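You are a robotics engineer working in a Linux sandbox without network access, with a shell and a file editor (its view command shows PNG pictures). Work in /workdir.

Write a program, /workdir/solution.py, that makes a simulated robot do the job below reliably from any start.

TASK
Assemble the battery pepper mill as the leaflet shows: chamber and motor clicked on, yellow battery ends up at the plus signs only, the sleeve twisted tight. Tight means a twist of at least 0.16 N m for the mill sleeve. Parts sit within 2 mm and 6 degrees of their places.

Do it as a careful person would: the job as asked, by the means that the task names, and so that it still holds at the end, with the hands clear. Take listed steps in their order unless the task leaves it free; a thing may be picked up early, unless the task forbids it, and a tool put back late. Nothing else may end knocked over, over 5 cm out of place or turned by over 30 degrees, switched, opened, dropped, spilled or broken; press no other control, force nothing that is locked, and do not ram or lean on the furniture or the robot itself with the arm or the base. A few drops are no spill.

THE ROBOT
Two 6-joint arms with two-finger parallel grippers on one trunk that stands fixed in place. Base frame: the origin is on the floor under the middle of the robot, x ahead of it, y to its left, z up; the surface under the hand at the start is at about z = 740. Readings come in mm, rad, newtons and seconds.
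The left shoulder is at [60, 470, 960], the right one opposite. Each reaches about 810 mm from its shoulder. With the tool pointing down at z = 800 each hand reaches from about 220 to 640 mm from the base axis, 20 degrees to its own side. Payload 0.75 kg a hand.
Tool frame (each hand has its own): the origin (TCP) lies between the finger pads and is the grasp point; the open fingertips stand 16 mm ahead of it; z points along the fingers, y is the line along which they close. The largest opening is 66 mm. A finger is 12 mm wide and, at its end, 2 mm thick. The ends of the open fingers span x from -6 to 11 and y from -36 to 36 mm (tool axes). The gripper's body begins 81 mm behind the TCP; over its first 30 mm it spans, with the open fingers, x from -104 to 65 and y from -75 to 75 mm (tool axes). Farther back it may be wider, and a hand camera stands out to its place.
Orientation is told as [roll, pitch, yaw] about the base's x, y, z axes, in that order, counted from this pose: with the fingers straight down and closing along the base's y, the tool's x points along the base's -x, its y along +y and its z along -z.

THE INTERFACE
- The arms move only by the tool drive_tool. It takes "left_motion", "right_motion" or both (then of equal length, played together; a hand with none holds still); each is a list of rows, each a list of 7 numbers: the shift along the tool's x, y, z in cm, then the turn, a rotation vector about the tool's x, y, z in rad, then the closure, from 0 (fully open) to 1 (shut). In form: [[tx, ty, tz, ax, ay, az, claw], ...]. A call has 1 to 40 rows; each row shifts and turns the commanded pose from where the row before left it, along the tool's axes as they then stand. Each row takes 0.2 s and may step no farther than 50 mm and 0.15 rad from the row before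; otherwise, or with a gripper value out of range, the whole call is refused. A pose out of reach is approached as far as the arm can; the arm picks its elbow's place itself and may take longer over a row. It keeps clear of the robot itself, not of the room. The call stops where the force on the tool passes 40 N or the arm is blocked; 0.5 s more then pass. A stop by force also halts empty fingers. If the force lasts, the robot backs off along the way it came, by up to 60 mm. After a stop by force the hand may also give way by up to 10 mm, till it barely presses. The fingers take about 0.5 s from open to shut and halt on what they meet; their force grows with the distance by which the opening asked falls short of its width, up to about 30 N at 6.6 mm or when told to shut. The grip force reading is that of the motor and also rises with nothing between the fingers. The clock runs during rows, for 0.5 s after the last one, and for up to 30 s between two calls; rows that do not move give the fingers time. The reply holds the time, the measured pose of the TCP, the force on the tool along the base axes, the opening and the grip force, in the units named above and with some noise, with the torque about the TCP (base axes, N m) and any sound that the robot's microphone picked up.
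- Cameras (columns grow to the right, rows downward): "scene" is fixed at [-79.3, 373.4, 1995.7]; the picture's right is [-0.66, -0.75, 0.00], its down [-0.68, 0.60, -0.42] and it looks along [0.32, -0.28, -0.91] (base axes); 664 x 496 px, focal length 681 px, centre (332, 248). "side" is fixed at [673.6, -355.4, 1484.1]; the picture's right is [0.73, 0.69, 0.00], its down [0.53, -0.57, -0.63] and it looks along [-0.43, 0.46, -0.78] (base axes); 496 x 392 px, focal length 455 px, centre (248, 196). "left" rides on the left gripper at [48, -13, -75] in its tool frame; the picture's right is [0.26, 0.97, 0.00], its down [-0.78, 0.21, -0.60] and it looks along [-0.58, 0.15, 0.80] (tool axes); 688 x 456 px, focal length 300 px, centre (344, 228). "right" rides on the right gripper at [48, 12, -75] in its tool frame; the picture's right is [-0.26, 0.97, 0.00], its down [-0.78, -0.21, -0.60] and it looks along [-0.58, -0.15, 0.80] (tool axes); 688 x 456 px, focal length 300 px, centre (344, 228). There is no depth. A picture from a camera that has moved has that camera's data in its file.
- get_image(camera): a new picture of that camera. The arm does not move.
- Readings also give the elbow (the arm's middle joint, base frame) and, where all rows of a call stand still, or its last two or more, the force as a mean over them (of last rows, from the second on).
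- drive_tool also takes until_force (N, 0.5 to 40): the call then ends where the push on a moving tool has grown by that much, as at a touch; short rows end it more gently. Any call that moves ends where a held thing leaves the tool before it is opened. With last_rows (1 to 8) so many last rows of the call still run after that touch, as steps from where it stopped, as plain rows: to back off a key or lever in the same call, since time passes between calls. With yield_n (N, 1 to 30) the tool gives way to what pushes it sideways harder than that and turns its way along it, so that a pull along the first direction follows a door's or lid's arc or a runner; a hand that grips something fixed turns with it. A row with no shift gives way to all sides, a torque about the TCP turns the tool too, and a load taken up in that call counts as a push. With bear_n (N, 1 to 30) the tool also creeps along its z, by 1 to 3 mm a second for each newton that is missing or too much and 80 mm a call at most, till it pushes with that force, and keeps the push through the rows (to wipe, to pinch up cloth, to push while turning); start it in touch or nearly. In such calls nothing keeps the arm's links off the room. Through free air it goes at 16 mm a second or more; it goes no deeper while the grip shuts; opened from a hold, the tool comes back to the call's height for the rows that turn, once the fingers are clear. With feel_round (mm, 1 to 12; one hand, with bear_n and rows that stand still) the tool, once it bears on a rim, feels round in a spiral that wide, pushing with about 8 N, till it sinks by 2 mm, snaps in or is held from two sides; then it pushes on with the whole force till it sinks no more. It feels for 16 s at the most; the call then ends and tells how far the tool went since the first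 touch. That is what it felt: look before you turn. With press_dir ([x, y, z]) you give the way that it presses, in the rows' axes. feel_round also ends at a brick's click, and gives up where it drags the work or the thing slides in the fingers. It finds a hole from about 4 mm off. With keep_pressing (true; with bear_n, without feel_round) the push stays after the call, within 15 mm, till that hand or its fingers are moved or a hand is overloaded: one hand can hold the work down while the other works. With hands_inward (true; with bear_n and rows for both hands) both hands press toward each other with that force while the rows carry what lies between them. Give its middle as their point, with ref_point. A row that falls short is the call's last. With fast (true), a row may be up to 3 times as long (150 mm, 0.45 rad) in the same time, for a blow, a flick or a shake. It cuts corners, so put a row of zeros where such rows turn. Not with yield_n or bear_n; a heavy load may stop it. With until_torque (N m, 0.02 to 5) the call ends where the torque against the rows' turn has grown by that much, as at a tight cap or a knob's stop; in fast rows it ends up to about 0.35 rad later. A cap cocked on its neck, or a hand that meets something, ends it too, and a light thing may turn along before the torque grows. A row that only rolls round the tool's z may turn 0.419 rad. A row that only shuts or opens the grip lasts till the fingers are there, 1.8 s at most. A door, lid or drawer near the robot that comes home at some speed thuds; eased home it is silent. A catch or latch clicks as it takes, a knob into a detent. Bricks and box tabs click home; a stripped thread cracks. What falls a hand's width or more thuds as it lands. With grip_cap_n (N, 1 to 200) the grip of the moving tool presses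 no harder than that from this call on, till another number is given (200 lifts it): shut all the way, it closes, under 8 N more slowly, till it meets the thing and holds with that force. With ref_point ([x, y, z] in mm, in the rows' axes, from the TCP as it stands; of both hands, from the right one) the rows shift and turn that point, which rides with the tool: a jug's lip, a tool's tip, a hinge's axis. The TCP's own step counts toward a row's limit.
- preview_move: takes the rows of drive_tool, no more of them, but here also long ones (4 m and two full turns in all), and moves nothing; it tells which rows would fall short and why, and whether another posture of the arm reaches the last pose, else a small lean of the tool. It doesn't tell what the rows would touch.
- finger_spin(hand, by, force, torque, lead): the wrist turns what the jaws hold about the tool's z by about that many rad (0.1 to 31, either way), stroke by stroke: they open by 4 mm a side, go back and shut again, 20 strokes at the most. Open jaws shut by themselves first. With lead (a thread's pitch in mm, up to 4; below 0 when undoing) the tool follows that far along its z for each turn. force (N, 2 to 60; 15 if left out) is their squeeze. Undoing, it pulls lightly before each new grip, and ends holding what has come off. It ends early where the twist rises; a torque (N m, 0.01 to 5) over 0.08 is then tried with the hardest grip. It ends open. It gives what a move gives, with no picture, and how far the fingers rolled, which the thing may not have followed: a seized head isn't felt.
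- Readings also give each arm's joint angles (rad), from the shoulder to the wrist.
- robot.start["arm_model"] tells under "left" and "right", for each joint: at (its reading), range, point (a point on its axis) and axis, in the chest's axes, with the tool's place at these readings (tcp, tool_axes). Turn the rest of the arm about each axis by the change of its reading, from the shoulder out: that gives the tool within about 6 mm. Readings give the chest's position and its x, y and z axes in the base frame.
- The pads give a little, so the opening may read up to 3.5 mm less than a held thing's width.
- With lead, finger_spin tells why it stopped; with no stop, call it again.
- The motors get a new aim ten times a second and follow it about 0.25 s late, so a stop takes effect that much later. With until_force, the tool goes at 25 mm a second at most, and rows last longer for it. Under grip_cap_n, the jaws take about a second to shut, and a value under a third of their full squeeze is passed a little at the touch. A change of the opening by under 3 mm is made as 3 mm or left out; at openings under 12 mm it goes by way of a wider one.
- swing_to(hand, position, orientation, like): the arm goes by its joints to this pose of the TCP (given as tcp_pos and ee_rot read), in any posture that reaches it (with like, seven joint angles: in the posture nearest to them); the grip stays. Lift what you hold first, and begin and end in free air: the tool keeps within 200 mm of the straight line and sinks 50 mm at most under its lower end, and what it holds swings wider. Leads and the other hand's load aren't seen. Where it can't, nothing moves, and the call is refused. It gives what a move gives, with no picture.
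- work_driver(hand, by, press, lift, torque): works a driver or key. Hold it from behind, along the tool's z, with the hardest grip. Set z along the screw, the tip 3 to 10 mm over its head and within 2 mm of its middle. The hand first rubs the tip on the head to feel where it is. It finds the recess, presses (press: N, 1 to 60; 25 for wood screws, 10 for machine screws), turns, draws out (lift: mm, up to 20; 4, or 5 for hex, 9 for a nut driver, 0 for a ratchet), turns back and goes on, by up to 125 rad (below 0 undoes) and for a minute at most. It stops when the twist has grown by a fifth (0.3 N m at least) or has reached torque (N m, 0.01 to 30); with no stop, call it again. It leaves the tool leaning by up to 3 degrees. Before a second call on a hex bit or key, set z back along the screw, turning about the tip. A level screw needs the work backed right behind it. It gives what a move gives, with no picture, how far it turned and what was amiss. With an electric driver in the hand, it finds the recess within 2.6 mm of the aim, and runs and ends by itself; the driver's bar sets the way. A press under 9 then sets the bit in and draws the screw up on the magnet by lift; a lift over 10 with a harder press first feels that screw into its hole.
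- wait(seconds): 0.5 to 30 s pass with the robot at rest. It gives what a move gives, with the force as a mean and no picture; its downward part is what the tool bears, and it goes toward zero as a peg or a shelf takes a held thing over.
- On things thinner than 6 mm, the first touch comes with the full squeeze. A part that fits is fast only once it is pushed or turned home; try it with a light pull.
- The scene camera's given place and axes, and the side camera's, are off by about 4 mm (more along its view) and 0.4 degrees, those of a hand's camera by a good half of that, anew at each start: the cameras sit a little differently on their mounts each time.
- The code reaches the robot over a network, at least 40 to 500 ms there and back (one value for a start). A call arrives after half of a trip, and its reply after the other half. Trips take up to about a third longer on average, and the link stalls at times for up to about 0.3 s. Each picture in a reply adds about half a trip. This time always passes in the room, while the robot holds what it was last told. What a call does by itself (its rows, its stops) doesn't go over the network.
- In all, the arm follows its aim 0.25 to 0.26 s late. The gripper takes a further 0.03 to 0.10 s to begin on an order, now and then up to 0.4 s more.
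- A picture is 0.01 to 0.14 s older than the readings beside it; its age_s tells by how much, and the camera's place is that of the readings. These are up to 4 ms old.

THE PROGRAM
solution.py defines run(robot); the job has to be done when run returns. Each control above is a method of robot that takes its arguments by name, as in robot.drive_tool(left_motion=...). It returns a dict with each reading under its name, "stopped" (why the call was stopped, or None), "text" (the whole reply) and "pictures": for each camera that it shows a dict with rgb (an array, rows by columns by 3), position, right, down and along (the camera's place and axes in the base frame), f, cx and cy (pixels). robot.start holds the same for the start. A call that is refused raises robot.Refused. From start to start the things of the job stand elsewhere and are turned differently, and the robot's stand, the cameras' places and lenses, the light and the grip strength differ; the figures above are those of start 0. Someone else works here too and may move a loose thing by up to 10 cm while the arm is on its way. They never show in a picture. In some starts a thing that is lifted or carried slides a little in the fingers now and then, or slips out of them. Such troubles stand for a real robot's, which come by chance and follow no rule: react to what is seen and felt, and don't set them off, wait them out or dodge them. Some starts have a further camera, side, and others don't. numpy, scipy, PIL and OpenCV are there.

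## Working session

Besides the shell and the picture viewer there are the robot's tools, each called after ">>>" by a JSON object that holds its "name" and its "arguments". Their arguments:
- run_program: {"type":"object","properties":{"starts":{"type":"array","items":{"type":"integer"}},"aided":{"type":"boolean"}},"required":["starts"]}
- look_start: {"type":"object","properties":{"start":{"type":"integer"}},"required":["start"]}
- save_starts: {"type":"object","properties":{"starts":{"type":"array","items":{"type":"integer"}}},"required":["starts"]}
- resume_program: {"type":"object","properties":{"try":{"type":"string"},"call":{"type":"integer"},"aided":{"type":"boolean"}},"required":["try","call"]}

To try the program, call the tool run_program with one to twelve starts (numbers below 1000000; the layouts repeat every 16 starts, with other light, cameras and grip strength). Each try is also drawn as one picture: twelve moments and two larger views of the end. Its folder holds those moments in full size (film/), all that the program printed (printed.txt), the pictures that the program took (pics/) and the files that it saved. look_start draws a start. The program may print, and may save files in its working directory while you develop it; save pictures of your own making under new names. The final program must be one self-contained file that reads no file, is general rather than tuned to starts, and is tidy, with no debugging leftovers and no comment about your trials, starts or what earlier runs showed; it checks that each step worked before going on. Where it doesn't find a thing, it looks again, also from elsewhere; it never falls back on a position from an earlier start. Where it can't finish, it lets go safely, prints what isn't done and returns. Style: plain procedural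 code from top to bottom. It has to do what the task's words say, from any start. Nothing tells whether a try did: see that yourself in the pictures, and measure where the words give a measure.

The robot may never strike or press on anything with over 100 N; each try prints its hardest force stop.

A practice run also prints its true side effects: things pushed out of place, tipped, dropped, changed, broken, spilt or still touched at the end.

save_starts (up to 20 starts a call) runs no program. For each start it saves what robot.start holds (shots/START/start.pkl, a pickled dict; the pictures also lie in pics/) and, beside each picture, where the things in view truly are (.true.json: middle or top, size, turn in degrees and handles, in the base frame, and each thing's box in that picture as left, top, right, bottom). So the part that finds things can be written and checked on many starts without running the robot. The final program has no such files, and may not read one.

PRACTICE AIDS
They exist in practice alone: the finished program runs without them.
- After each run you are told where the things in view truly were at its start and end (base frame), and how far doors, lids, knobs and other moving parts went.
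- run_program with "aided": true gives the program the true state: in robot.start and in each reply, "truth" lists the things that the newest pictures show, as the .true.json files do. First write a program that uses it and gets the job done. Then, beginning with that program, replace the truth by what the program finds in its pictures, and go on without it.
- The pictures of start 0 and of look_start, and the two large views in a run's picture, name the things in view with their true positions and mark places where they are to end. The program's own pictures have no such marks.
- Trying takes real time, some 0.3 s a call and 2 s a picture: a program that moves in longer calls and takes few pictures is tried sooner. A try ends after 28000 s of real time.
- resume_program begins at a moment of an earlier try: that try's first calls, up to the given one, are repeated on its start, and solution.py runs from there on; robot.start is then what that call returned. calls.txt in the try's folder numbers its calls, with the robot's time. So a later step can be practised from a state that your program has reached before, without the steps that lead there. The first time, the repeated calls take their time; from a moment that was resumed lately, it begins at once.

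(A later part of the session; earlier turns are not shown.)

```bash
cd /workdir; cat dev/src/a_head.py dev/src/b_kin.py dev/src/c_move.py
```

```text
"""Assembles the battery pepper mill.

The program calibrates both arms from their own pictures, finds the parts, and then fits them
one by one in the order of the leaflet. Lengths are in mm and angles in rad, in the base frame.
"""
import itertools
from types import SimpleNamespace as Record

import cv2
import numpy as np
from scipy import ndimage
from scipy.spatial import ConvexHull
from scipy.spatial.transform import Rotation

HANDS = ('left', 'right')
OTHER = {'left': 'right', 'right': 'left'}
UP = np.array([0.0, 0.0, 1.0])

ARM = {}
WORLD = Record()


class Trouble(Exception):
    """A step did not work out; the text says what was seen or felt."""


# ---------------------------------------------------------------- geometry

def unit(v):
    return v / np.linalg.norm(v, axis=-1, keepdims=True)


def norm(v):
    return np.linalg.norm(v, axis=-1)


def turn(vector):
    return Rotation.from_rotvec(vector).as_matrix()


def turn_vector(matrix):
    return Rotation.from_matrix(matrix).as_rotvec()


def about(axis, angle):
    """Rotation matrices about the x, y or z axis (0, 1, 2), for one angle or an array of them."""
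    c, s = np.cos(angle), np.sin(angle)
    i, j = (axis + 1) % 3, (axis + 2) % 3
    m = np.zeros(np.shape(angle) + (3, 3))
    m[..., axis, axis] = 1.0
    m[..., i, i], m[..., j, j], m[..., i, j], m[..., j, i] = c, c, -s, s
    return m


def angle_between(a, b):
    return float(np.arctan2(norm(np.cross(a, b)), np.dot(a, b)))


def turn_onto(a, b):
    """The smallest rotation that takes direction a to direction b."""
    axis = np.cross(a, b)
    if norm(axis) < 1e-9:
        axis = np.cross(a, np.eye(3)[np.argmin(np.abs(a))])
    return turn(unit(axis) * angle_between(a, b))


def heading(azimuth, elevation=0.0):
    return np.array([np.cos(azimuth) * np.cos(elevation), np.sin(azimuth) * np.cos(elevation),
                     np.sin(elevation)])


def tool_axes(azimuth, dip, roll):
    """A tool that points to the azimuth, dipping below the level; at roll 0 its camera is below."""
    return about(2, azimuth) @ about(1, np.pi / 2 + dip) @ about(2, roll)


def steps(first, last, spacing):
    return np.linspace(first, last, int(np.ceil(abs(last - first) / spacing)) + 1)


def wrap(angle):
    return (angle + np.pi) % (2 * np.pi) - np.pi


# ---------------------------------------------------------------- kinematics

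SIDE = {'left': 1.0, 'right': -1.0}
SHOULDER = {hand: np.array([60.0, 470.0 * SIDE[hand], 960.0]) for hand in HANDS}
UPPER_ARM = np.array([59.55, 0.0, 300.0])
FOREARM, WRIST_TO_TCP = 300.0, 199.75
FULL_OPENING = 66.0
# The wrist is kept bent to one side, so no path crosses its singular straight posture.
JOINT_LOW = np.array([-2.9, -1.7, 0.36, -2.95, 0.22, -2.95])
JOINT_HIGH = np.array([2.9, 1.15, 2.95, 2.95, 2.08, 2.95])


def chain(hand, q):
    """Joint axes, points on them, and the TCP's place and axes, for one or many postures."""
    q = np.asarray(q, float)
    sign = -SIDE[hand]
    waist = about(2, sign * q[..., 0])
    upper = waist @ about(1, q[..., 1])
    fore = upper @ about(1, q[..., 2])
    rolled = fore @ about(2, sign * q[..., 3])
    rot = rolled @ about(1, q[..., 4]) @ about(2, sign * q[..., 5])
    elbow = SHOULDER[hand] + upper @ UPPER_ARM
    wrist = elbow + FOREARM * fore[..., 2]
    shoulder = np.broadcast_to(SHOULDER[hand], elbow.shape)
    axes = np.stack([sign * waist[..., 2], waist[..., 1], waist[..., 1], sign * fore[..., 2],
                     rolled[..., 1], sign * rot[..., 2]], axis=-2)
    points = np.stack([shoulder, shoulder, elbow, wrist, wrist, wrist], axis=-2)
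    return axes, points, wrist + WRIST_TO_TCP * rot[..., 2], rot


def forward(hand, q):
    return chain(hand, q)[2:]


def jacobian(hand, q, point=None):
    """How a point of the tool (the TCP if none is given) shifts and turns with each joint."""
    axes, points, tcp, _ = chain(hand, q)
    return np.vstack([np.cross(axes, (tcp if point is None else point) - points).T, axes.T])


def inverse(hand, pos, rot):
    """The postures for one or many poses of the TCP; NaN where they are outside the working range."""
    sign = -SIDE[hand]
    wrist = pos - WRIST_TO_TCP * rot[..., 2] - SHOULDER[hand]
    upper, crank = norm(UPPER_ARM), np.arctan2(UPPER_ARM[0], UPPER_ARM[2])
    bend = np.arccos(np.clip((norm(wrist) ** 2 - upper ** 2 - FOREARM ** 2) / (2 * upper * FOREARM), -1, 1))
    azimuth = np.arctan2(wrist[..., 1], wrist[..., 0])
    lean = (np.arctan2(norm(wrist[..., :2]), wrist[..., 2])
            - np.arctan2(FOREARM * np.sin(bend), upper + FOREARM * np.cos(bend)))
    m = about(1, -lean - bend) @ about(2, -azimuth) @ rot
    q = np.stack([sign * azimuth, lean - crank, bend + crank, sign * np.arctan2(m[..., 1, 2], m[..., 0, 2]),
                  np.arccos(m[..., 2, 2].clip(-1, 1)), sign * np.arctan2(m[..., 2, 1], -m[..., 2, 0])], axis=-1)
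    return np.where(leeway(q)[..., None] >= 0, q, np.nan)


def leeway(q):
    """How far the joint that is nearest to the end of its range is from it."""
    return np.minimum(q - JOINT_LOW, JOINT_HIGH - q).min(axis=-1)


def posture_near(hand, pos, rot, q):
    """The posture for a pose that lies close to that of posture q."""
    weight = np.array([1, 1, 1, 200, 200, 200.0])
    for _ in range(4):
        p, r = forward(hand, q)
        jac = jacobian(hand, q) * weight[:, None]
        miss = np.r_[pos - p, turn_vector(rot @ r.T)] * weight
        q = q + np.linalg.solve(jac.T @ jac + 25 * np.eye(6), jac.T @ miss)
    return q


# ---------------------------------------------------------------- moving the arms

# Friction lets each joint trail its command by up to this much, either way.
PLAY = np.array([0.002, 0.017, 0.006, 0.002, 0.004, 0.003])
LEVER = np.array([500.0, 500.0, 400.0, 200.0, 250.0, 60.0])


def take_readings(reply):
    for hand, arm in ARM.items():
        arm.read_pos = np.array(reply[hand + '_tcp_pos'])
        arm.read_rot = (Rotation.from_euler('xyz', reply[hand + '_ee_rot']).as_matrix()
                        @ np.diag([-1.0, 1.0, -1.0]))
        joints = np.delete(reply[hand + '_joint angles'], 2)
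        arm.read = posture_near(hand, arm.read_pos, arm.read_rot, joints)
        arm.width = reply[hand + '_width']
        arm.force = np.array(reply[hand + '_ft_force'])
        arm.moment = np.array(reply[hand + '_moment'])
    WORLD.reply = reply
    return reply


def start_arms(robot):
    WORLD.robot = robot
    for hand in HANDS:
        ARM[hand] = Record(offset=np.zeros(6), mount=np.zeros(6), claw=0.0, held=None,
                           slack=np.zeros(6), biases=[])
    take_readings(robot.start)
    for arm in ARM.values():
        arm.command = arm.read.copy()


def posture(hand):
    """The true joint angles: the readings plus the calibrated offsets."""
    return ARM[hand].read + ARM[hand].offset


def tool_pose(hand):
    return forward(hand, posture(hand))


def rows_through(hand, commands):
    """Rows of drive_tool that take the command through these postures, straight in joint space."""
    arm = ARM[hand]
    rows, last = [], arm.command
    for command in commands:
        for count in itertools.count(max(1, int(np.abs(command - last).max() / 0.2 + 0.999))):
            pos, rot = forward(hand, np.linspace(last, command, count + 1))
            shifts = np.einsum('nji,nj->ni', rot[:-1], np.diff(pos, axis=0))
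            turns = turn_vector(rot[:-1].transpose(0, 2, 1) @ rot[1:])
            if norm(shifts).max() < 48 and norm(turns).max() < 0.145:
                break
        rows += np.c_[shifts / 10, turns, np.full(count, arm.claw)].tolist()
        last = command
    return rows


def still_rows(hand, count):
    return [[0.0] * 6 + [ARM[hand].claw] for _ in range(count)]


def drive(commands, rest=0, **options):
    """Plays lists of commanded postures, one list for each hand named. Tells why it stopped."""
    rows = {hand: rows_through(hand, path) for hand, path in commands.items()}
    length = max(len(r) for r in rows.values()) + rest
    rows = {hand: r + still_rows(hand, length - len(r)) for hand, r in rows.items()}
    for first in range(0, length, 40):
        motions = {hand + '_motion': r[first:first + 40] for hand, r in rows.items()}
        reply = take_readings(WORLD.robot.drive_tool(**motions, **options))
        if reply['stopped']:
            for hand in commands:
                ARM[hand].command = ARM[hand].read.copy()
            return reply['stopped']
        short = [hand for hand in commands if any(key.startswith(hand + ' hand') for key in reply)]
        if short:
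            for hand in commands:
                anchor(hand)
            return 'a row fell short'
    for hand, path in commands.items():
        if len(path):
            ARM[hand].command = np.array(path[-1])
    return None


def anchor(hand):
    """Makes the commanded pose known again by commanding the pose that is read."""
    arm = ARM[hand]
    take_readings(WORLD.robot.swing_to(
        hand=hand, position=WORLD.reply[hand + '_tcp_pos'], orientation=WORLD.reply[hand + '_ee_rot'],
        like=WORLD.reply[hand + '_joint angles']))


def follow(hand, path, fine=False, rest=0, **options):
    """Moves along true postures, taking up the play of each joint that has to move.

    A fine move builds on the present command, so that it also makes up for a steady error.
    """
    arm = ARM[hand]
    start, first = posture(hand), arm.command
    last, slack, commands = start, arm.slack, []
    error = arm.command - arm.slack - arm.read if fine else np.zeros(6)
    for q in path:
        moving = np.abs(q - last) * LEVER > 0.15
        slack = np.where(moving, np.sign(q - last) * PLAY, slack)
        last = np.where(moving, q, last)
        commands.append(last - arm.offset + slack + error)
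    stopped = drive({hand: commands}, rest, **options)
    if stopped:
        arm.slack = np.zeros(6)
    elif fine:
        arm.slack = np.clip(arm.slack + arm.command - first - (posture(hand) - start), -PLAY, PLAY)
    else:
        arm.slack = slack
    return stopped


def pose_error(hand, pos, rot, point=np.zeros(3)):
    """How far a point of the tool (tool frame) is from where this pose puts it, and the angle."""
    p, r = tool_pose(hand)
    return pos + rot @ point - p - r @ point, norm(turn_vector(rot @ r.T))


def settle(hand, pos, rot, within=0.6, point=np.zeros(3), tries=6):
    """Closes in on a nearby pose by small corrections. Tells whether it got there."""
    for _ in range(tries):
        miss, angle = pose_error(hand, pos, rot, point)
        print('DEV settle', miss, np.degrees(angle).round(2), ARM[hand].slack / PLAY)  # DEV
        if norm(miss) < within and angle < within / 50:
            return True
        if follow(hand, [posture_near(hand, pos, rot, posture(hand))], fine=True):
            return False
    return norm(pose_error(hand, pos, rot, point)[0]) < 2 * within


def set_opening(hand, width, **options):
    ARM[hand].claw = float(np.clip(1 - width / FULL_OPENING, 0, 1))
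    return drive({hand: []}, rest=1, **options)
```

```bash
cd /workdir; cat dev/src/d_cam.py dev/src/d_shape.py
```

```text
# ---------------------------------------------------------------- cameras

def camera_mount(hand, error=np.zeros(6)):
    """Place and axes of a hand's camera in its tool frame, with the mounting error applied."""
    s = SIDE[hand]
    along = unit(np.array([-0.5769, 0.1527 * s, 0.8024]))
    right = unit(np.cross([0.0, 0.0, s], along) * -s)
    axes = np.stack([right, np.cross(along, right), along], axis=1)
    return np.array([47.65, -12.7 * s, -75.05]) + error[:3], turn(error[3:]) @ axes


def place_view(view):
    """Works out where a picture was taken from, and where both hands were, with the present calibration."""
    hand, arm = view.camera, ARM[view.camera]
    bias = np.median(arm.biases, axis=0)
    place, axes = camera_mount(hand)
    rot = turn(-bias[3:]) @ view.given_rot @ axes.T
    view.reads[hand] = posture_near(hand, view.given_pos - bias[:3] - rot @ place, rot, view.reads[hand])
    view.hands = {h: (*forward(h, view.reads[h] + ARM[h].offset), view.widths[h]) for h in view.reads}
    place, axes = camera_mount(hand, arm.mount)
    pos, rot = view.hands[hand][:2]
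    view.pos, view.rot = pos + rot @ place, rot @ axes


def look(hand):
    """A new picture from a hand's camera."""
    picture, arm = WORLD.robot.get_image(camera=hand)['pictures'][hand], ARM[hand]
    view = Record(camera=hand, rgb=np.asarray(picture['rgb'], np.uint8), f=picture['f'], layers={},
                  centre=np.array([picture['cx'], picture['cy']]) - 0.5, given_pos=np.array(picture['position']),
                  given_rot=turn(turn_vector(np.array([picture['right'], picture['down'], picture['along']]).T)),
                  reads={h: ARM[h].read for h in HANDS}, widths={h: ARM[h].width for h in HANDS})
    place, axes = camera_mount(hand)
    arm.biases.append(np.r_[view.given_pos - arm.read_pos - arm.read_rot @ place,
                            turn_vector(view.given_rot @ (arm.read_rot @ axes).T)])
    place_view(view)
    return view


def project(view, points):
    """Pixel positions and depths of points."""
    local = (points - view.pos) @ view.rot
    depth = local[..., 2]
    return local[..., :2] / np.maximum(depth, 1.0)[..., None] * view.f + view.centre, depth


def rays(view, pixels):
    pixels = np.asarray(pixels, float)
    return unit(np.concatenate([(pixels - view.centre) / view.f, np.ones(pixels.shape[:-1] + (1,))],
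                               axis=-1) @ view.rot.T)


def in_picture(view, pixels, depth):
    return (depth > 25) & np.all((pixels > 3) & (pixels < np.array(view.rgb.shape[1::-1]) - 4), axis=-1)


def sample(image, pixels):
    pixels = pixels.astype(np.float32)
    return cv2.remap(image, pixels[..., 0], pixels[..., 1], cv2.INTER_LINEAR,
                     borderMode=cv2.BORDER_REPLICATE).astype(np.float32)


# ---------------------------------------------------------------- colours

def ramp(value, zero, one):
    return np.clip((value - zero) / (one - zero), 0, 1)


def balance_white(views, points):
    """Takes each camera's white from the paper around the printed points that it sees."""
    for hand in HANDS:
        colours = []
        for view in (v for v in views if v.camera == hand):
            pixels, depth = project(view, points + [0, 6, 0])
            pixels = pixels[in_picture(view, pixels, depth)].astype(int)
            colours.append(view.rgb[pixels[:, 1], pixels[:, 0]])
        colours = np.concatenate(colours)
        ARM[hand].white = np.median(colours[colours.min(axis=1) >= np.percentile(colours.min(axis=1), 70)], axis=0)


def layers(view):
    """A picture's tones, for finding edges, and how like each colour its pixels are (0 to 255)."""
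    if not view.layers:
        image = cv2.GaussianBlur(view.rgb, (0, 0), 0.7) / ARM[view.camera].white.astype(np.float32)
        red, green, blue = cv2.split(np.log(image + 0.06))
        warm, sunny, light = red - green, green - blue, image.max(axis=2)
        grey = ramp(np.abs(warm), 0.2, 0.12) * ramp(np.abs(sunny), 0.21, 0.13)
        maps = dict(red=ramp(warm - sunny, 0.2, 0.45), green=ramp(warm, -0.12, -0.3),
                    yellow=ramp(sunny - np.abs(warm), 0.45, 0.7), pale=grey * ramp(light, 0.2, 0.35),
                    dark=grey * ramp(light, 0.7, 0.5),
                    board=ramp(warm, 0.17, 0.12) * ramp(sunny, 0.12, 0.2) * ramp(light, 0.4, 0.55),
                    tone=(0.8 * image) ** 0.7)
        view.layers = {name: (255 * m.clip(0, 1)).astype(np.uint8) for name, m in maps.items()}
    return view.layers


def colour_map(view, colours):
    return np.maximum.reduce([layers(view)[name] for name in colours])


# ---------------------------------------------------------------- shapes of the parts

GRAIN, BORDER = 0.25, 40.0


def ring_points(radius, height, azimuth):
    radius, height, azimuth = np.broadcast_arrays(radius, height, azimuth)
    return np.stack([radius * np.cos(azimuth), radius * np.sin(azimuth), height], axis=-1)


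def revolve(name, outline, zones, marks=None):
    """A round part. Its outline runs counterclockwise as (radius, height, chamfer) corners.

    Zones tell its colours from one height to another; marks are further edges on its surface.
    """
    outline = np.array(outline, float)
    corners, chamfers = outline[:, :2], outline[:, 2]
    ways = unit(np.roll(corners, -1, axis=0) - corners)
    radius, height = corners.max(axis=0)
    half = round((radius + BORDER) / GRAIN)
    solid = np.zeros((round((height + 2 * BORDER) / GRAIN), 2 * half), np.uint8)
    for side in (1, -1):
        cv2.fillPoly(solid, [np.rint((corners * [side, 1] + [0, BORDER]) / GRAIN + [half, 0]).astype(np.int32)], 1)
    field = GRAIN * (ndimage.distance_transform_edt(1 - solid) - ndimage.distance_transform_edt(solid))
    skin = [ring_points(r, h, np.linspace(0, 2 * np.pi, int(r / 2) + 4, endpoint=False))
            for h in steps(0.0, height, 14) for r in [corners[np.abs(corners[:, 1] - h) < 12, 0].max(initial=0) or radius]]
    return Record(skin=np.concatenate(skin), name=name, corners=corners, chamfers=chamfers, ways=ways, normals=ways[:, ::-1] * [1, -1],
                  radius=radius, height=height, field=field[:, half:].astype(np.float32), zones=zones, marks=marks)


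def shape_distance(shape, points):
    """Signed distance of points (in the part's frame) from its surface, up to about BORDER."""
    rows, columns = shape.field.shape
    row = np.clip((points[..., 2] + BORDER) / GRAIN + 0.5, 0, rows - 1).astype(int)
    column = np.clip(np.hypot(points[..., 0], points[..., 1]) / GRAIN + 0.5, 0, columns - 1).astype(int)
    return shape.field[row, column]


# The motor's x axis points at a plus label. The wells at the plus labels come first.
WELL_AZIMUTHS = np.radians([0, 180, 90, 270])
WELLS = ring_points(12.7, 105.0, WELL_AZIMUTHS)
LABEL_FROM, LABEL_TO, LABEL_SPAN = 80.0, 102.0, 0.39


def motor_marks():
    """Points, directions and normals along the rims of the wells and the borders of the labels."""
    around, across = np.arange(20) * np.pi / 10, np.linspace(-0.7, 0.7, 5) * LABEL_SPAN
    heights, marks = np.linspace(LABEL_FROM + 3, LABEL_TO - 3, 6), []
    for well, azimuth in zip(WELLS, WELL_AZIMUTHS):
        marks.append((well + ring_points(8.4, 0.0, around), ring_points(1.0, 0.0, around + np.pi / 2), UP))
        marks.append((ring_points(22.5, LABEL_FROM, azimuth + across),
                      ring_points(1.0, 0.0, azimuth + across + np.pi / 2), heading(azimuth)))
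        for border in (azimuth - LABEL_SPAN, azimuth + LABEL_SPAN):
            marks.append((ring_points(22.5, heights, border), UP, heading(border)))
    return np.concatenate([np.broadcast_arrays(*mark) for mark in marks], axis=1)


FOOT = revolve('foot', [(0, 0, 0), (26, 0, 1), (26, 33, 0), (21.7, 33, 0), (21.7, 41, 1.2), (13.3, 41, 1.2),
                        (13.3, 25, 0), (0, 25, 0)], [(['red'], 0, 41)])
RING = revolve('burr ring', [(8.3, 0, 0), (13, 0, 1.2), (13, 15.5, 1.2), (8.3, 15.5, 1.2)], [(['pale'], 0, 16)])
SHAFT = revolve('burr shaft', [(0, 0, 0), (8, 0, 1), (8, 7, 0), (3.8, 18, 0), (2.8, 18, 0), (2.8, 26, 0),
                               (5.8, 29.5, 0), (5.8, 42, 0), (2.7, 42, 0), (2.7, 58, 1.2), (0, 58, 0)],
                [(['pale'], 0, 18), (['pale'], 28, 42)])
CHAMBER = revolve('chamber', [(22, 0, 0), (25.5, 0, 0), (26, 37, 0), (26, 45, 0.7), (22, 45, 1.2), (22, 37, 0)],
                  [(['pale'], 0, 45)])
MOTOR = revolve('motor', [(0, 0, 0), (21.7, 0, 1.2), (21.7, 5, 0), (26, 5, 0.7), (26, 9, 0.7), (22.5, 9, 0),
                          (22.5, 105, 1.2), (0, 105, 0)],
                [(['dark'], 0, 75), (['green', 'yellow'], LABEL_FROM, LABEL_TO)], motor_marks())
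BATTERY = revolve('battery', [(0, 0, 0), (7, 0, 0.5), (7, 35, 0), (7, 49, 0.7), (2.5, 49, 0), (2.5, 50.5, 0),
                              (0, 50.5, 0)], [(['green'], 0, 35), (['yellow'], 35, 49)])
SLEEVE = revolve('sleeve', [(23, 0, 0), (26, 0, 0.5), (26, 133, 0), (21, 141, 0), (8, 141, 0), (8, 146, 0),
                            (0, 146, 0), (0, 120, 0), (23, 120, 0)], [(['red'], 0, 141)])


# ---------------------------------------------------------------- shape of a gripper

def hull(corners):
    corners = np.array(corners, float)
    return Record(corners=corners, planes=np.unique(ConvexHull(corners).equations.round(5), axis=0))


def convex(sections, spacing):
    """A convex solid through rectangles (z, x from, x to, y from, y to), with points all over its skin."""
    sections = np.array(sorted(sections), float)
    solid, skin = hull([(x, y, s[0]) for s in sections for x in s[1:3] for y in s[3:5]]), []
    for z in steps(sections[0, 0], sections[-1, 0], spacing):
        x0, x1, y0, y1 = (np.interp(z, sections[:, 0], sections[:, i]) for i in range(1, 5))
        skin += [(x, y, z) for x in steps(x0, x1, spacing) for y in steps(y0, y1, spacing)
                 if x in (x0, x1) or y in (y0, y1) or z in sections[[0, -1], 0]]
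    solid.skin = np.array(skin)
    return solid


def solid_distance(solid, points):
    """Signed distance from a convex solid; near its edges it comes out a little short."""
    return (points @ solid.planes[:, :3].T + solid.planes[:, 3]).max(axis=-1)


# The finger on the tool's +y side when shut, its pad, and the rest of the gripper.
FINGERTIP = 16.0
FINGER = [convex([(16.5, 0, 8, 0, 2), (0, -4, 11.5, 1.5, 9), (-20, -13, 16, 3, 18), (-42, -20, 21, 5, 25)], 8),
          convex([(-38, -19, 22, 5, 24), (-44, -23, 26, 5, 27), (-57, -24, 26, 5, 31), (-72, -22, 21, 5, 36)], 17)]
PAD = convex([(FINGERTIP, -6, 8, 0, 2), (0, -6, 10, 0, 2)], 4)
BODY = [convex([(-70, -24, 24, -76, 76), (-102, -36, 30, -76, 76)], 18),
        convex([(-68, 38, 60, -24, 24), (-92, 25, 65, -24, 24)], 17),
        convex([(-92, -104, -85, -24, 24), (-112, -106, -20, -24, 24), (-140, -85, -20, -24, 24)], 25),
        convex([(-100, -40, 26, -24, 24), (-150, -38, 38, -38, 38), (-225, -38, 38, -38, 38)], 32)]


def crosses(solid, origin, ends, margin):
    """Which of the straight lines from the origin to the ends pass through a convex solid."""
    normals = solid.planes[:, :3]
    outside = normals @ origin + solid.planes[:, 3] - margin
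    rate = (ends - origin) @ normals.T
    at = -outside / np.where(np.abs(rate) < 1e-9, 1e-9, rate)
    return np.where(rate < 0, at, 0).max(axis=-1) < np.where(rate >= 0, at, 1).min(axis=-1).clip(max=1)


def behind_grippers(view, points, margin=1.0):
    """Which points a gripper hides in a picture."""
    hidden = np.zeros(len(points), bool)
    for hand, (pos, rot, width) in view.hands.items():
        origin, ends = (view.pos - pos) @ rot, (points - pos) @ rot
        for side in (1, -1):
            flip, gap = np.array([1, side, 1]), np.array([0, width / 2, 0])
            for solid in FINGER:
                hidden |= crosses(solid, origin * flip - gap, ends * flip - gap, margin)
        if hand != view.camera:
            for solid in BODY:
                hidden |= crosses(solid, origin, ends, margin + 2)
    return hidden


def covered_pixels(view, solids=()):
    """The pixels of a picture that show a gripper or one of these solids."""
    rows, columns = view.rgb.shape[:2]
    grid = np.stack(np.meshgrid(np.arange(4, columns, 8), np.arange(4, rows, 8)), axis=-1)
    ends = view.pos + 2000 * rays(view, grid).reshape(-1, 3)
    hidden = behind_grippers(view, ends, 1.5)
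    for solid in solids:
        hidden |= crosses(solid, view.pos, ends, 3.0)
    return cv2.resize(hidden.reshape(grid.shape[:2]).astype(np.uint8), (columns, rows),
                      interpolation=cv2.INTER_NEAREST)
```

```bash
cd /workdir; cat dev/src/e_cal.py dev/src/f_fit.py
```

```text
# ---------------------------------------------------------------- calibration

# Poses of the left hand for the survey (x, y, z, azimuth, dip, roll); the right hand mirrors them.
SURVEY = [(290, 70, 965, 0, 90, 10), (260, 60, 1000, 0, 90, 20), (440, 150, 980, 0, 90, -10),
          (400, 380, 990, -110, 75, -150), (410, 290, 1000, -110, 45, -170), (320, 340, 990, -40, 45, -170),
          (450, 320, 970, -60, 45, -110), (380, 380, 970, -90, 60, -110), (450, 260, 955, 0, 90, 70),
          (330, 240, 1000, 40, 60, 170), (350, 180, 1000, 40, 30, -160), (480, 200, 965, 30, 60, -170),
          (300, 420, 980, -30, 38, 40)]
PARKING = (300, 340, 1020, 0, 90, 0)
CALIBRATION_SPREAD = np.tile([0.03, 0.02, 0.02, 0.04, 0.04, 0.08, 2, 2, 2, 0.003, 0.003, 0.003], 2)


def mirrored_posture(hand, pose):
    x, y, z, azimuth, dip, roll = pose
    s = SIDE[hand]
    return inverse(hand, np.array([x, s * y, z], float), tool_axes(*np.radians([s * azimuth, dip, s * roll])))


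def features(view):
    grey = cv2.cvtColor(view.rgb, cv2.COLOR_RGB2GRAY)
    grey = np.clip(grey * (150.0 / max(np.percentile(grey, 70), 30)), 0, 255).astype(np.uint8)
    free = cv2.erode(1 - covered_pixels(view), np.ones((11, 11), np.uint8))
    spots, descriptors = cv2.SIFT_create(1500, contrastThreshold=0.012, enable_precise_upscale=True
                                         ).detectAndCompute(grey, free)
    if descriptors is None:
        return np.zeros((0, 2)), np.zeros((0, 128), np.float32)
    return np.array([s.pt for s in spots]), np.sqrt(descriptors / descriptors.sum(axis=1, keepdims=True))


def match_features(a, b, slack):
    """Index pairs of like features whose rays meet, within slack rad, over the table."""
    if min(len(a.spots), len(b.spots)) < 10 or norm(a.pos - b.pos) < 25:
        return []
    ray_a, ray_b = rays(a, a.spots), rays(b, b.spots)
    across = unit(np.cross(unit(b.pos - a.pos), ray_a))
    distance = 2 - 2 * a.descriptors @ b.descriptors.T + 9.0 * (np.abs(across @ ray_b.T) > 2 * slack + 0.03)
    best = distance.argmin(axis=1)
    first, second = np.partition(distance, 1, axis=1)[:, :2].T
    index = np.flatnonzero((first < 0.6 * second) & (first < 0.3)
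                           & (distance.argmin(axis=0)[best] == np.arange(len(best))))
    index = index[np.abs((across[index] * ray_b[best[index]]).sum(axis=1)) < slack]
    if slack > 0.02:
        if len(index) < 12:
            return []
        inliers = cv2.findEssentialMat((a.spots[index] - a.centre) / a.f, (b.spots[best[index]] - b.centre) / b.f,
                                       np.eye(3), cv2.RANSAC, 0.999, 0.8 / a.f)[1]
        index = index[inliers.ravel() > 0] if inliers is not None and inliers.sum() >= 10 else []
    return [(i, best[i]) for i in index]


def meeting_point(origins, directions):
    """The point nearest to some rays, and how well they fix it (0 for parallel rays)."""
    across = np.eye(3) - directions[:, :, None] * directions[:, None, :]
    total = across.sum(axis=0)
    return (np.linalg.solve(total + 1e-9 * np.eye(3), np.einsum('nij,nj->i', across, origins)),
            np.linalg.eigvalsh(total)[0])


def feature_tracks(views, slack):
    """Points seen in three pictures or more, and their sightings (view, point, column, row)."""
    group = {}
    for i, j in itertools.combinations(range(len(views)), 2):
        for m, n in match_features(views[i], views[j], slack):
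            a, b = group.setdefault((i, m), [(i, m)]), group.setdefault((j, n), [(j, n)])
            if a is not b and not {v for v, _ in a} & {v for v, _ in b}:
                a += b
                group.update({key: a for key in b})
    points, sightings = [], []
    for track in {id(t): t for t in group.values() if len(t) >= 3}.values():
        origins = np.array([views[i].pos for i, _ in track])
        directions = np.array([rays(views[i], views[i].spots[k]) for i, k in track])
        point, spread = meeting_point(origins, directions)
        if (spread > 0.02 and 690 < point[2] < 1030
                and norm(unit(point - origins) - directions).max() < slack + 0.01):
            sightings += [(i, len(points), *views[i].spots[k]) for i, k in track]
            points.append(point)
    return np.array(points), np.array(sightings)


def adjust_bundle(views, points, sightings, scales):
    """Fits joint offsets, camera mounts and points to the sightings. Gives the misses in pixels."""
    seen_by, which = sightings[:, 0].astype(int), sightings[:, 1].astype(int)
    for scale in scales:
        miss = np.zeros((len(which), 2))
        by_point, by_arm = np.zeros((len(which), 2, 3)), np.zeros((len(which), 2, 24))
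        for i, view in enumerate(views):
            rows = seen_by == i
            pixels, depth = project(view, points[which[rows]])
            miss[rows] = pixels - sightings[rows, 2:]
            slope = np.concatenate([np.broadcast_to(view.f * np.eye(2), (len(depth), 2, 2)),
                                    (view.centre - pixels)[:, :, None]], axis=2)
            by_point[rows] = slope / np.maximum(depth, 20)[:, None, None] @ view.rot.T
            by_pose = np.concatenate([-by_point[rows], np.cross(
                by_point[rows], (points[which[rows]] - view.pos)[:, None, :])], axis=2)
            motion = np.c_[jacobian(view.camera, view.reads[view.camera] + ARM[view.camera].offset, view.pos),
                           np.kron(np.eye(2), view.hands[view.camera][1])]
            first = 12 * HANDS.index(view.camera)
            by_arm[rows, :, first:first + 12] = by_pose @ motion
        weight = 1 / (1 + (norm(miss) / scale) ** 2) / max(scale, 1.0) ** 2
        own, mixed, pull = np.zeros((len(points), 3, 3)), np.zeros((len(points), 24, 3)), np.zeros((len(points), 3))
        np.add.at(own, which, np.einsum('n,nki,nkj->nij', weight, by_point, by_point))
        np.add.at(mixed, which, np.einsum('n,nki,nkj->nij', weight, by_arm, by_point))
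        np.add.at(pull, which, np.einsum('n,nki,nk->ni', weight, by_point, miss))
        own = np.linalg.inv(own + 1e-7 * np.eye(3))
        values = np.concatenate([np.r_[ARM[hand].offset, ARM[hand].mount] for hand in HANDS])
        normal = (np.einsum('n,nki,nkj->ij', weight, by_arm, by_arm) + np.diag(CALIBRATION_SPREAD ** -2.0)
                  - np.einsum('nij,nkj->ik', mixed @ own, mixed))
        step = -np.linalg.solve(normal, np.einsum('n,nki,nk->i', weight, by_arm, miss)
                                + values / CALIBRATION_SPREAD ** 2 - np.einsum('nij,nj->i', mixed @ own, pull))
        points -= np.einsum('nij,nj->ni', own, pull + np.einsum('nij,i->nj', mixed, step))
        for hand, value in zip(HANDS, (values + step).reshape(2, 12)):
            ARM[hand].offset, ARM[hand].mount = value[:6], value[6:]
        for view in views:
            place_view(view)
    return norm(miss), np.sqrt(np.diag(np.linalg.inv(normal)))


def calibrate(views):
    """Finds the joint offsets and camera mounts of both arms. Tells whether they are well known."""
    for view in views:
        place_view(view)
        view.spots, view.descriptors = features(view)
    for slack, scales in ((0.14, 20 * 0.7 ** np.arange(11)), (0.012, [2, 1, 1, 0.7]), (0.004, [1, 0.6, 0.5, 0.5])):
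        points, sightings = feature_tracks(views, slack)
        if len(points) < 30:
            return False
        miss, doubt = adjust_bundle(views, points, sightings, scales)
        print('DEV cal', len(points), len(sightings), np.median(miss), (doubt.reshape(2, 12) * ([57.3] * 6 + [1] * 3 + [57.3] * 3)).max(0))  # DEV
    WORLD.landmarks = points
    balance_white(views, points[points[:, 2] > 790])
    return np.median(miss) < 0.6 and doubt.reshape(2, 12)[:, :6].max() < 0.005


# ---------------------------------------------------------------- fitting a part to pictures

MARCH = np.r_[np.arange(1.0, 8, 1.0), 8 * 1.12 ** np.arange(24)]


def new_part(shape, pos, rot):
    """A part whose pose is given in the base frame, or in the tool frame of the hand that holds it."""
    return Record(shape=shape, pos=np.array(pos, float), rot=rot, hand=None, score=0.0)


def middle(part):
    return part.pos + part.rot[:, 2] * part.shape.height / 2


def carrier(part, view=None):
    """The frame that a part's pose is given in, now or at the time of a picture."""
    if part.hand is None:
        return np.zeros(3), np.eye(3)
    return tool_pose(part.hand) if view is None else view.hands[part.hand][:2]


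def world_pose(part, view=None):
    pos, rot = carrier(part, view)
    return pos + rot @ part.pos, rot @ part.rot


def model_edges(shape, eye, spacing):
    """Points on the edges that face the eye (part's frame), the edges' directions, and outward normals."""
    count = int(np.clip(2 * np.pi * shape.radius / spacing, 16, 72))
    azimuth = (np.arange(count) + 0.5)[:, None] * 2 * np.pi / count
    sight = np.stack(np.broadcast_arrays(eye[0] * np.cos(azimuth) + eye[1] * np.sin(azimuth), eye[2]),
                     axis=-1) - shape.corners
    way_in, normal_in = np.roll(shape.ways, 1, axis=0), np.roll(shape.normals, 1, axis=0)
    bisector = unit(normal_in + shape.normals)
    before, after, across = ((sight * n).sum(axis=-1) > 0 for n in (normal_in, shape.normals, bisector))
    early = shape.corners - shape.chamfers[:, None] * way_in
    late = shape.corners + shape.chamfers[:, None] * shape.ways
    spot = np.where((before == after)[..., None], (early + late) / 2,
                    np.where((before == across)[..., None], late, early))
    shown = (before | after) & (shape.corners[:, 0] > 0)
    shown &= np.diff(np.floor(np.arange(count + 1)[:, None] * shape.corners[:, 0] / shape.radius), axis=0) > 0
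    points = [ring_points(spot[..., 0], spot[..., 1], azimuth)[shown]]
    ways = [ring_points(np.ones(len(early)), 0.0, azimuth + np.pi / 2)[shown]]
    normals = [ring_points(bisector[:, 0], bisector[:, 1], azimuth)[shown]]
    for a, b, normal in zip(late, np.roll(early, -1, axis=0), shape.normals):
        cosine = (a[0] - normal[1] * (eye[2] - a[1]) / max(normal[0], 1e-6)) / max(np.hypot(*eye[:2]), 1e-6)
        if normal[0] > 0.3 and abs(cosine) < 0.97:
            steps = int(norm(b - a) / spacing + 0.7)
            line = a + (b - a) * (np.arange(steps)[:, None] + 0.5) / max(steps, 1)
            for angle in np.arctan2(eye[1], eye[0]) + np.arccos(cosine) * np.array([1, -1]):
                points.append(ring_points(line[:, 0], line[:, 1], angle))
                ways.append(np.tile(ring_points(*unit(b - a), angle), (steps, 1)))
                normals.append(np.tile(ring_points(*normal, angle), (steps, 1)))
    edges = np.array([np.concatenate(points), np.concatenate(ways), np.concatenate(normals)])
    if shape.marks is not None:
        facing = (unit(eye - shape.marks[0]) * shape.marks[2]).sum(axis=1) > 0.25
        edges = np.concatenate([edges, shape.marks[:, facing]], axis=1)
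    return edges


def behind_part(part, view, points):
    """Which points (base frame) a part hides in a picture. Clear plastic hides nothing."""
    pos, rot = world_pose(part, view)
    local, shape = (points - pos) @ rot, part.shape
    toward = unit((view.pos - pos) @ rot - local)
    centre = np.array([0, 0, shape.height / 2]) - local
    along, size = (centre * toward).sum(axis=1), np.hypot(shape.radius, shape.height / 2)
    near = ((centre ** 2).sum(axis=1) - along ** 2 < size ** 2) & (along > -size)
    steps = (along[near, None] - size).clip(min=0) + MARCH
    marched = local[near, None] + steps[..., None] * toward[near, None]
    inside = shape_distance(shape, marched) < 0
    if shape is CHAMBER:
        inside &= marched[..., 2] > 37
    near[near] = inside.any(axis=1)
    return near


def visible(view, points, parts):
    """Which points a picture shows, with the grippers and these parts in the way."""
    shown = in_picture(view, *project(view, points))
    shown[shown] = ~behind_grippers(view, points[shown])
    for part in parts:
        shown[shown] = ~behind_part(part, view, points[shown])
    return shown


def turn_to_labels(motor, views, others):
    """Turns the motor's model about its axis until its labels lie on those in the pictures."""
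    azimuths = np.radians(np.arange(0, 360, 3))
    sign, seen = np.zeros(len(azimuths)), np.zeros(len(azimuths))
    for view, height in itertools.product(views, (LABEL_FROM + 3, LABEL_TO - 3)):
        pos, rot = world_pose(motor, view)
        points = pos + ring_points(23.0, height, azimuths) @ rot.T
        facing = (unit(view.pos - points) * (ring_points(1.0, 0.0, azimuths) @ rot.T)).sum(axis=1)
        weight, pixels = facing.clip(min=0) * visible(view, points, others), project(view, points)[0][None]
        sign += weight * (sample(layers(view)['yellow'], pixels) - sample(layers(view)['green'], pixels))[0] / 255
        seen += weight
    off = azimuths[:60, None] - azimuths
    pattern = np.sign(np.cos(2 * off)) * (np.abs(wrap(4 * off)) < 4 * LABEL_SPAN)
    match = 2 * pattern @ sign - np.abs(pattern) @ seen
    if np.abs(sign).sum() > 3:
        motor.rot = motor.rot @ about(2, wrap(2 * azimuths[match.argmax()]) / 2)


def edge_evidence(part, view, others, spread):
    """For each visible edge point: how it moves with the pose, and the nearest edges in the picture."""
    pos, rot = world_pose(part, view)
    frame, centre = carrier(part, view)[1], pos + rot[:, 2] * part.shape.height / 2
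    pixel_size = max(norm(view.pos - centre), 60) / view.f
    points, ways, normals = (a @ rot.T for a in model_edges(part.shape, (view.pos - pos) @ rot, 4 * pixel_size))
    points += pos
    keep = visible(view, points + 0.6 * normals, [part] + others)
    if keep.sum() < 6:
        return None
    points, ways = points[keep], ways[keep]
    pixels, depth = project(view, points)
    by_point = np.concatenate([np.broadcast_to(view.f * np.eye(2), (len(depth), 2, 2)),
                               (view.centre - pixels)[:, :, None]], axis=2) / depth[:, None, None] @ view.rot.T
    along = unit(np.einsum('nij,nj->ni', by_point, ways))
    across = along[:, ::-1] * [1, -1]
    by_shift = np.einsum('ni,nij->nj', across, by_point)
    slopes = np.c_[by_shift @ frame, np.cross(points - centre, by_shift) @ frame]
    reach = int(np.clip(2 * np.percentile(norm(slopes * spread), 80) + 3, 4, 30))
    offsets = np.arange(-reach, reach + 1.0)
    line = pixels[:, None] + offsets[:, None] * across[:, None]
    strip = [sample(layers(view)['tone'], line + k * along[:, None]) for k in (-1.5, 0, 1.5)]
    strength = norm(np.gradient(sum(strip), axis=1)) / 3
    lengthwise = norm(strip[2] - strip[0]) / 3
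    left, mid, right = strength[:, :-2], strength[:, 1:-1], strength[:, 2:]
    clean = (mid - 1.5 * lengthwise[:, 1:-1]).clip(min=0)
    weight = np.where((mid > left) & (mid >= right), clean ** 2 / (clean ** 2 + 3.0 ** 2), 0)
    if part.shape is not CHAMBER:
        likeness = sample(colour_map(view, [c for zone in part.shape.zones for c in zone[0]]), line)
        weight *= 0.2 + 0.8 * ndimage.maximum_filter1d(likeness, 5, axis=1)[:, 1:-1] / 255
    found = offsets[1:-1] + np.clip(0.5 * (left - right) / np.minimum(left - 2 * mid + right, -1e-6), -1, 1)
    best = np.argsort(-weight, axis=1)[:, :5]
    return slopes, np.take_along_axis(found, best, axis=1), np.take_along_axis(weight, best, axis=1)


def best_shift(slopes, found, weight, spread, pull, starts):
    """The change of pose that lays most edge points on edges, tried from several starts."""
    scaled = (slopes * spread).astype(np.float32)
    found, weight = found.astype(np.float32), weight.astype(np.float32)
    products = (scaled[:, :, None] * scaled[:, None, :]).reshape(-1, 36)
    shift = np.random.default_rng(0).normal(size=(starts, 6)).astype(np.float32)
    shift[0] = 0
    for width in (3.0, 2.5, 2.0, 1.6, 1.3, 1.0, 0.8, 0.7) if starts > 1 else (1.0, 0.8, 0.7, 0.7):
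        moved = (shift @ scaled.T)[:, :, None]
        match = weight / (1 + ((found - moved) / (2 * width)) ** 2) ** 3
        score = match.max(axis=2).mean(axis=1)
        share = match / (match.sum(axis=2, keepdims=True) + 0.3) / (10 * width ** 2)
        normal = (share.sum(axis=2) @ products).reshape(-1, 6, 6) + np.eye(6)
        shift = np.linalg.solve(normal, ((share * found).sum(axis=2) @ scaled + pull / spread)[..., None])[..., 0]
        order = np.argsort(-score)[:max(1, len(shift) * 2 // 3)]
        shift, score, normal = shift[order].astype(np.float32), score[order], normal[order]
    return shift[0] * spread, score[0], np.linalg.inv(normal[0]) * np.outer(spread, spread)


def fit_part(part, views, spread, others=(), starts=30):
    """Moves a part to where its edges lie in the pictures, and scores the match from 0 to 1.

    The spread tells how far it may be off: shifts and turns about its middle, in its carrier's axes.
    """
    spread, total = np.array(spread, float), np.zeros(6)
    others = [other for other in others if other is not part]
    if part.shape is MOTOR:
        turn_to_labels(part, views, others)
    for stage in range(3):
        evidence = [edge_evidence(part, view, others, spread * (stage == 0)) for view in views]
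        evidence = [e for e in evidence if e]
        if not evidence:
            part.score, part.support = 0.0, 0
            return 0.0
        slopes, found, weight = (np.concatenate(e) for e in zip(*evidence))
        some = slice(None, None, len(slopes) // 700 + 1 if stage == 0 else 1)
        shift, part.score, part.doubt = best_shift(slopes[some], found[some], weight[some], spread, -total,
                                                   1 if stage else starts)
        centre, total = middle(part) + shift[:3], total + shift
        part.rot, part.support = turn(shift[3:]) @ part.rot, len(slopes)
        part.pos = centre - part.rot[:, 2] * part.shape.height / 2
    return part.score
```

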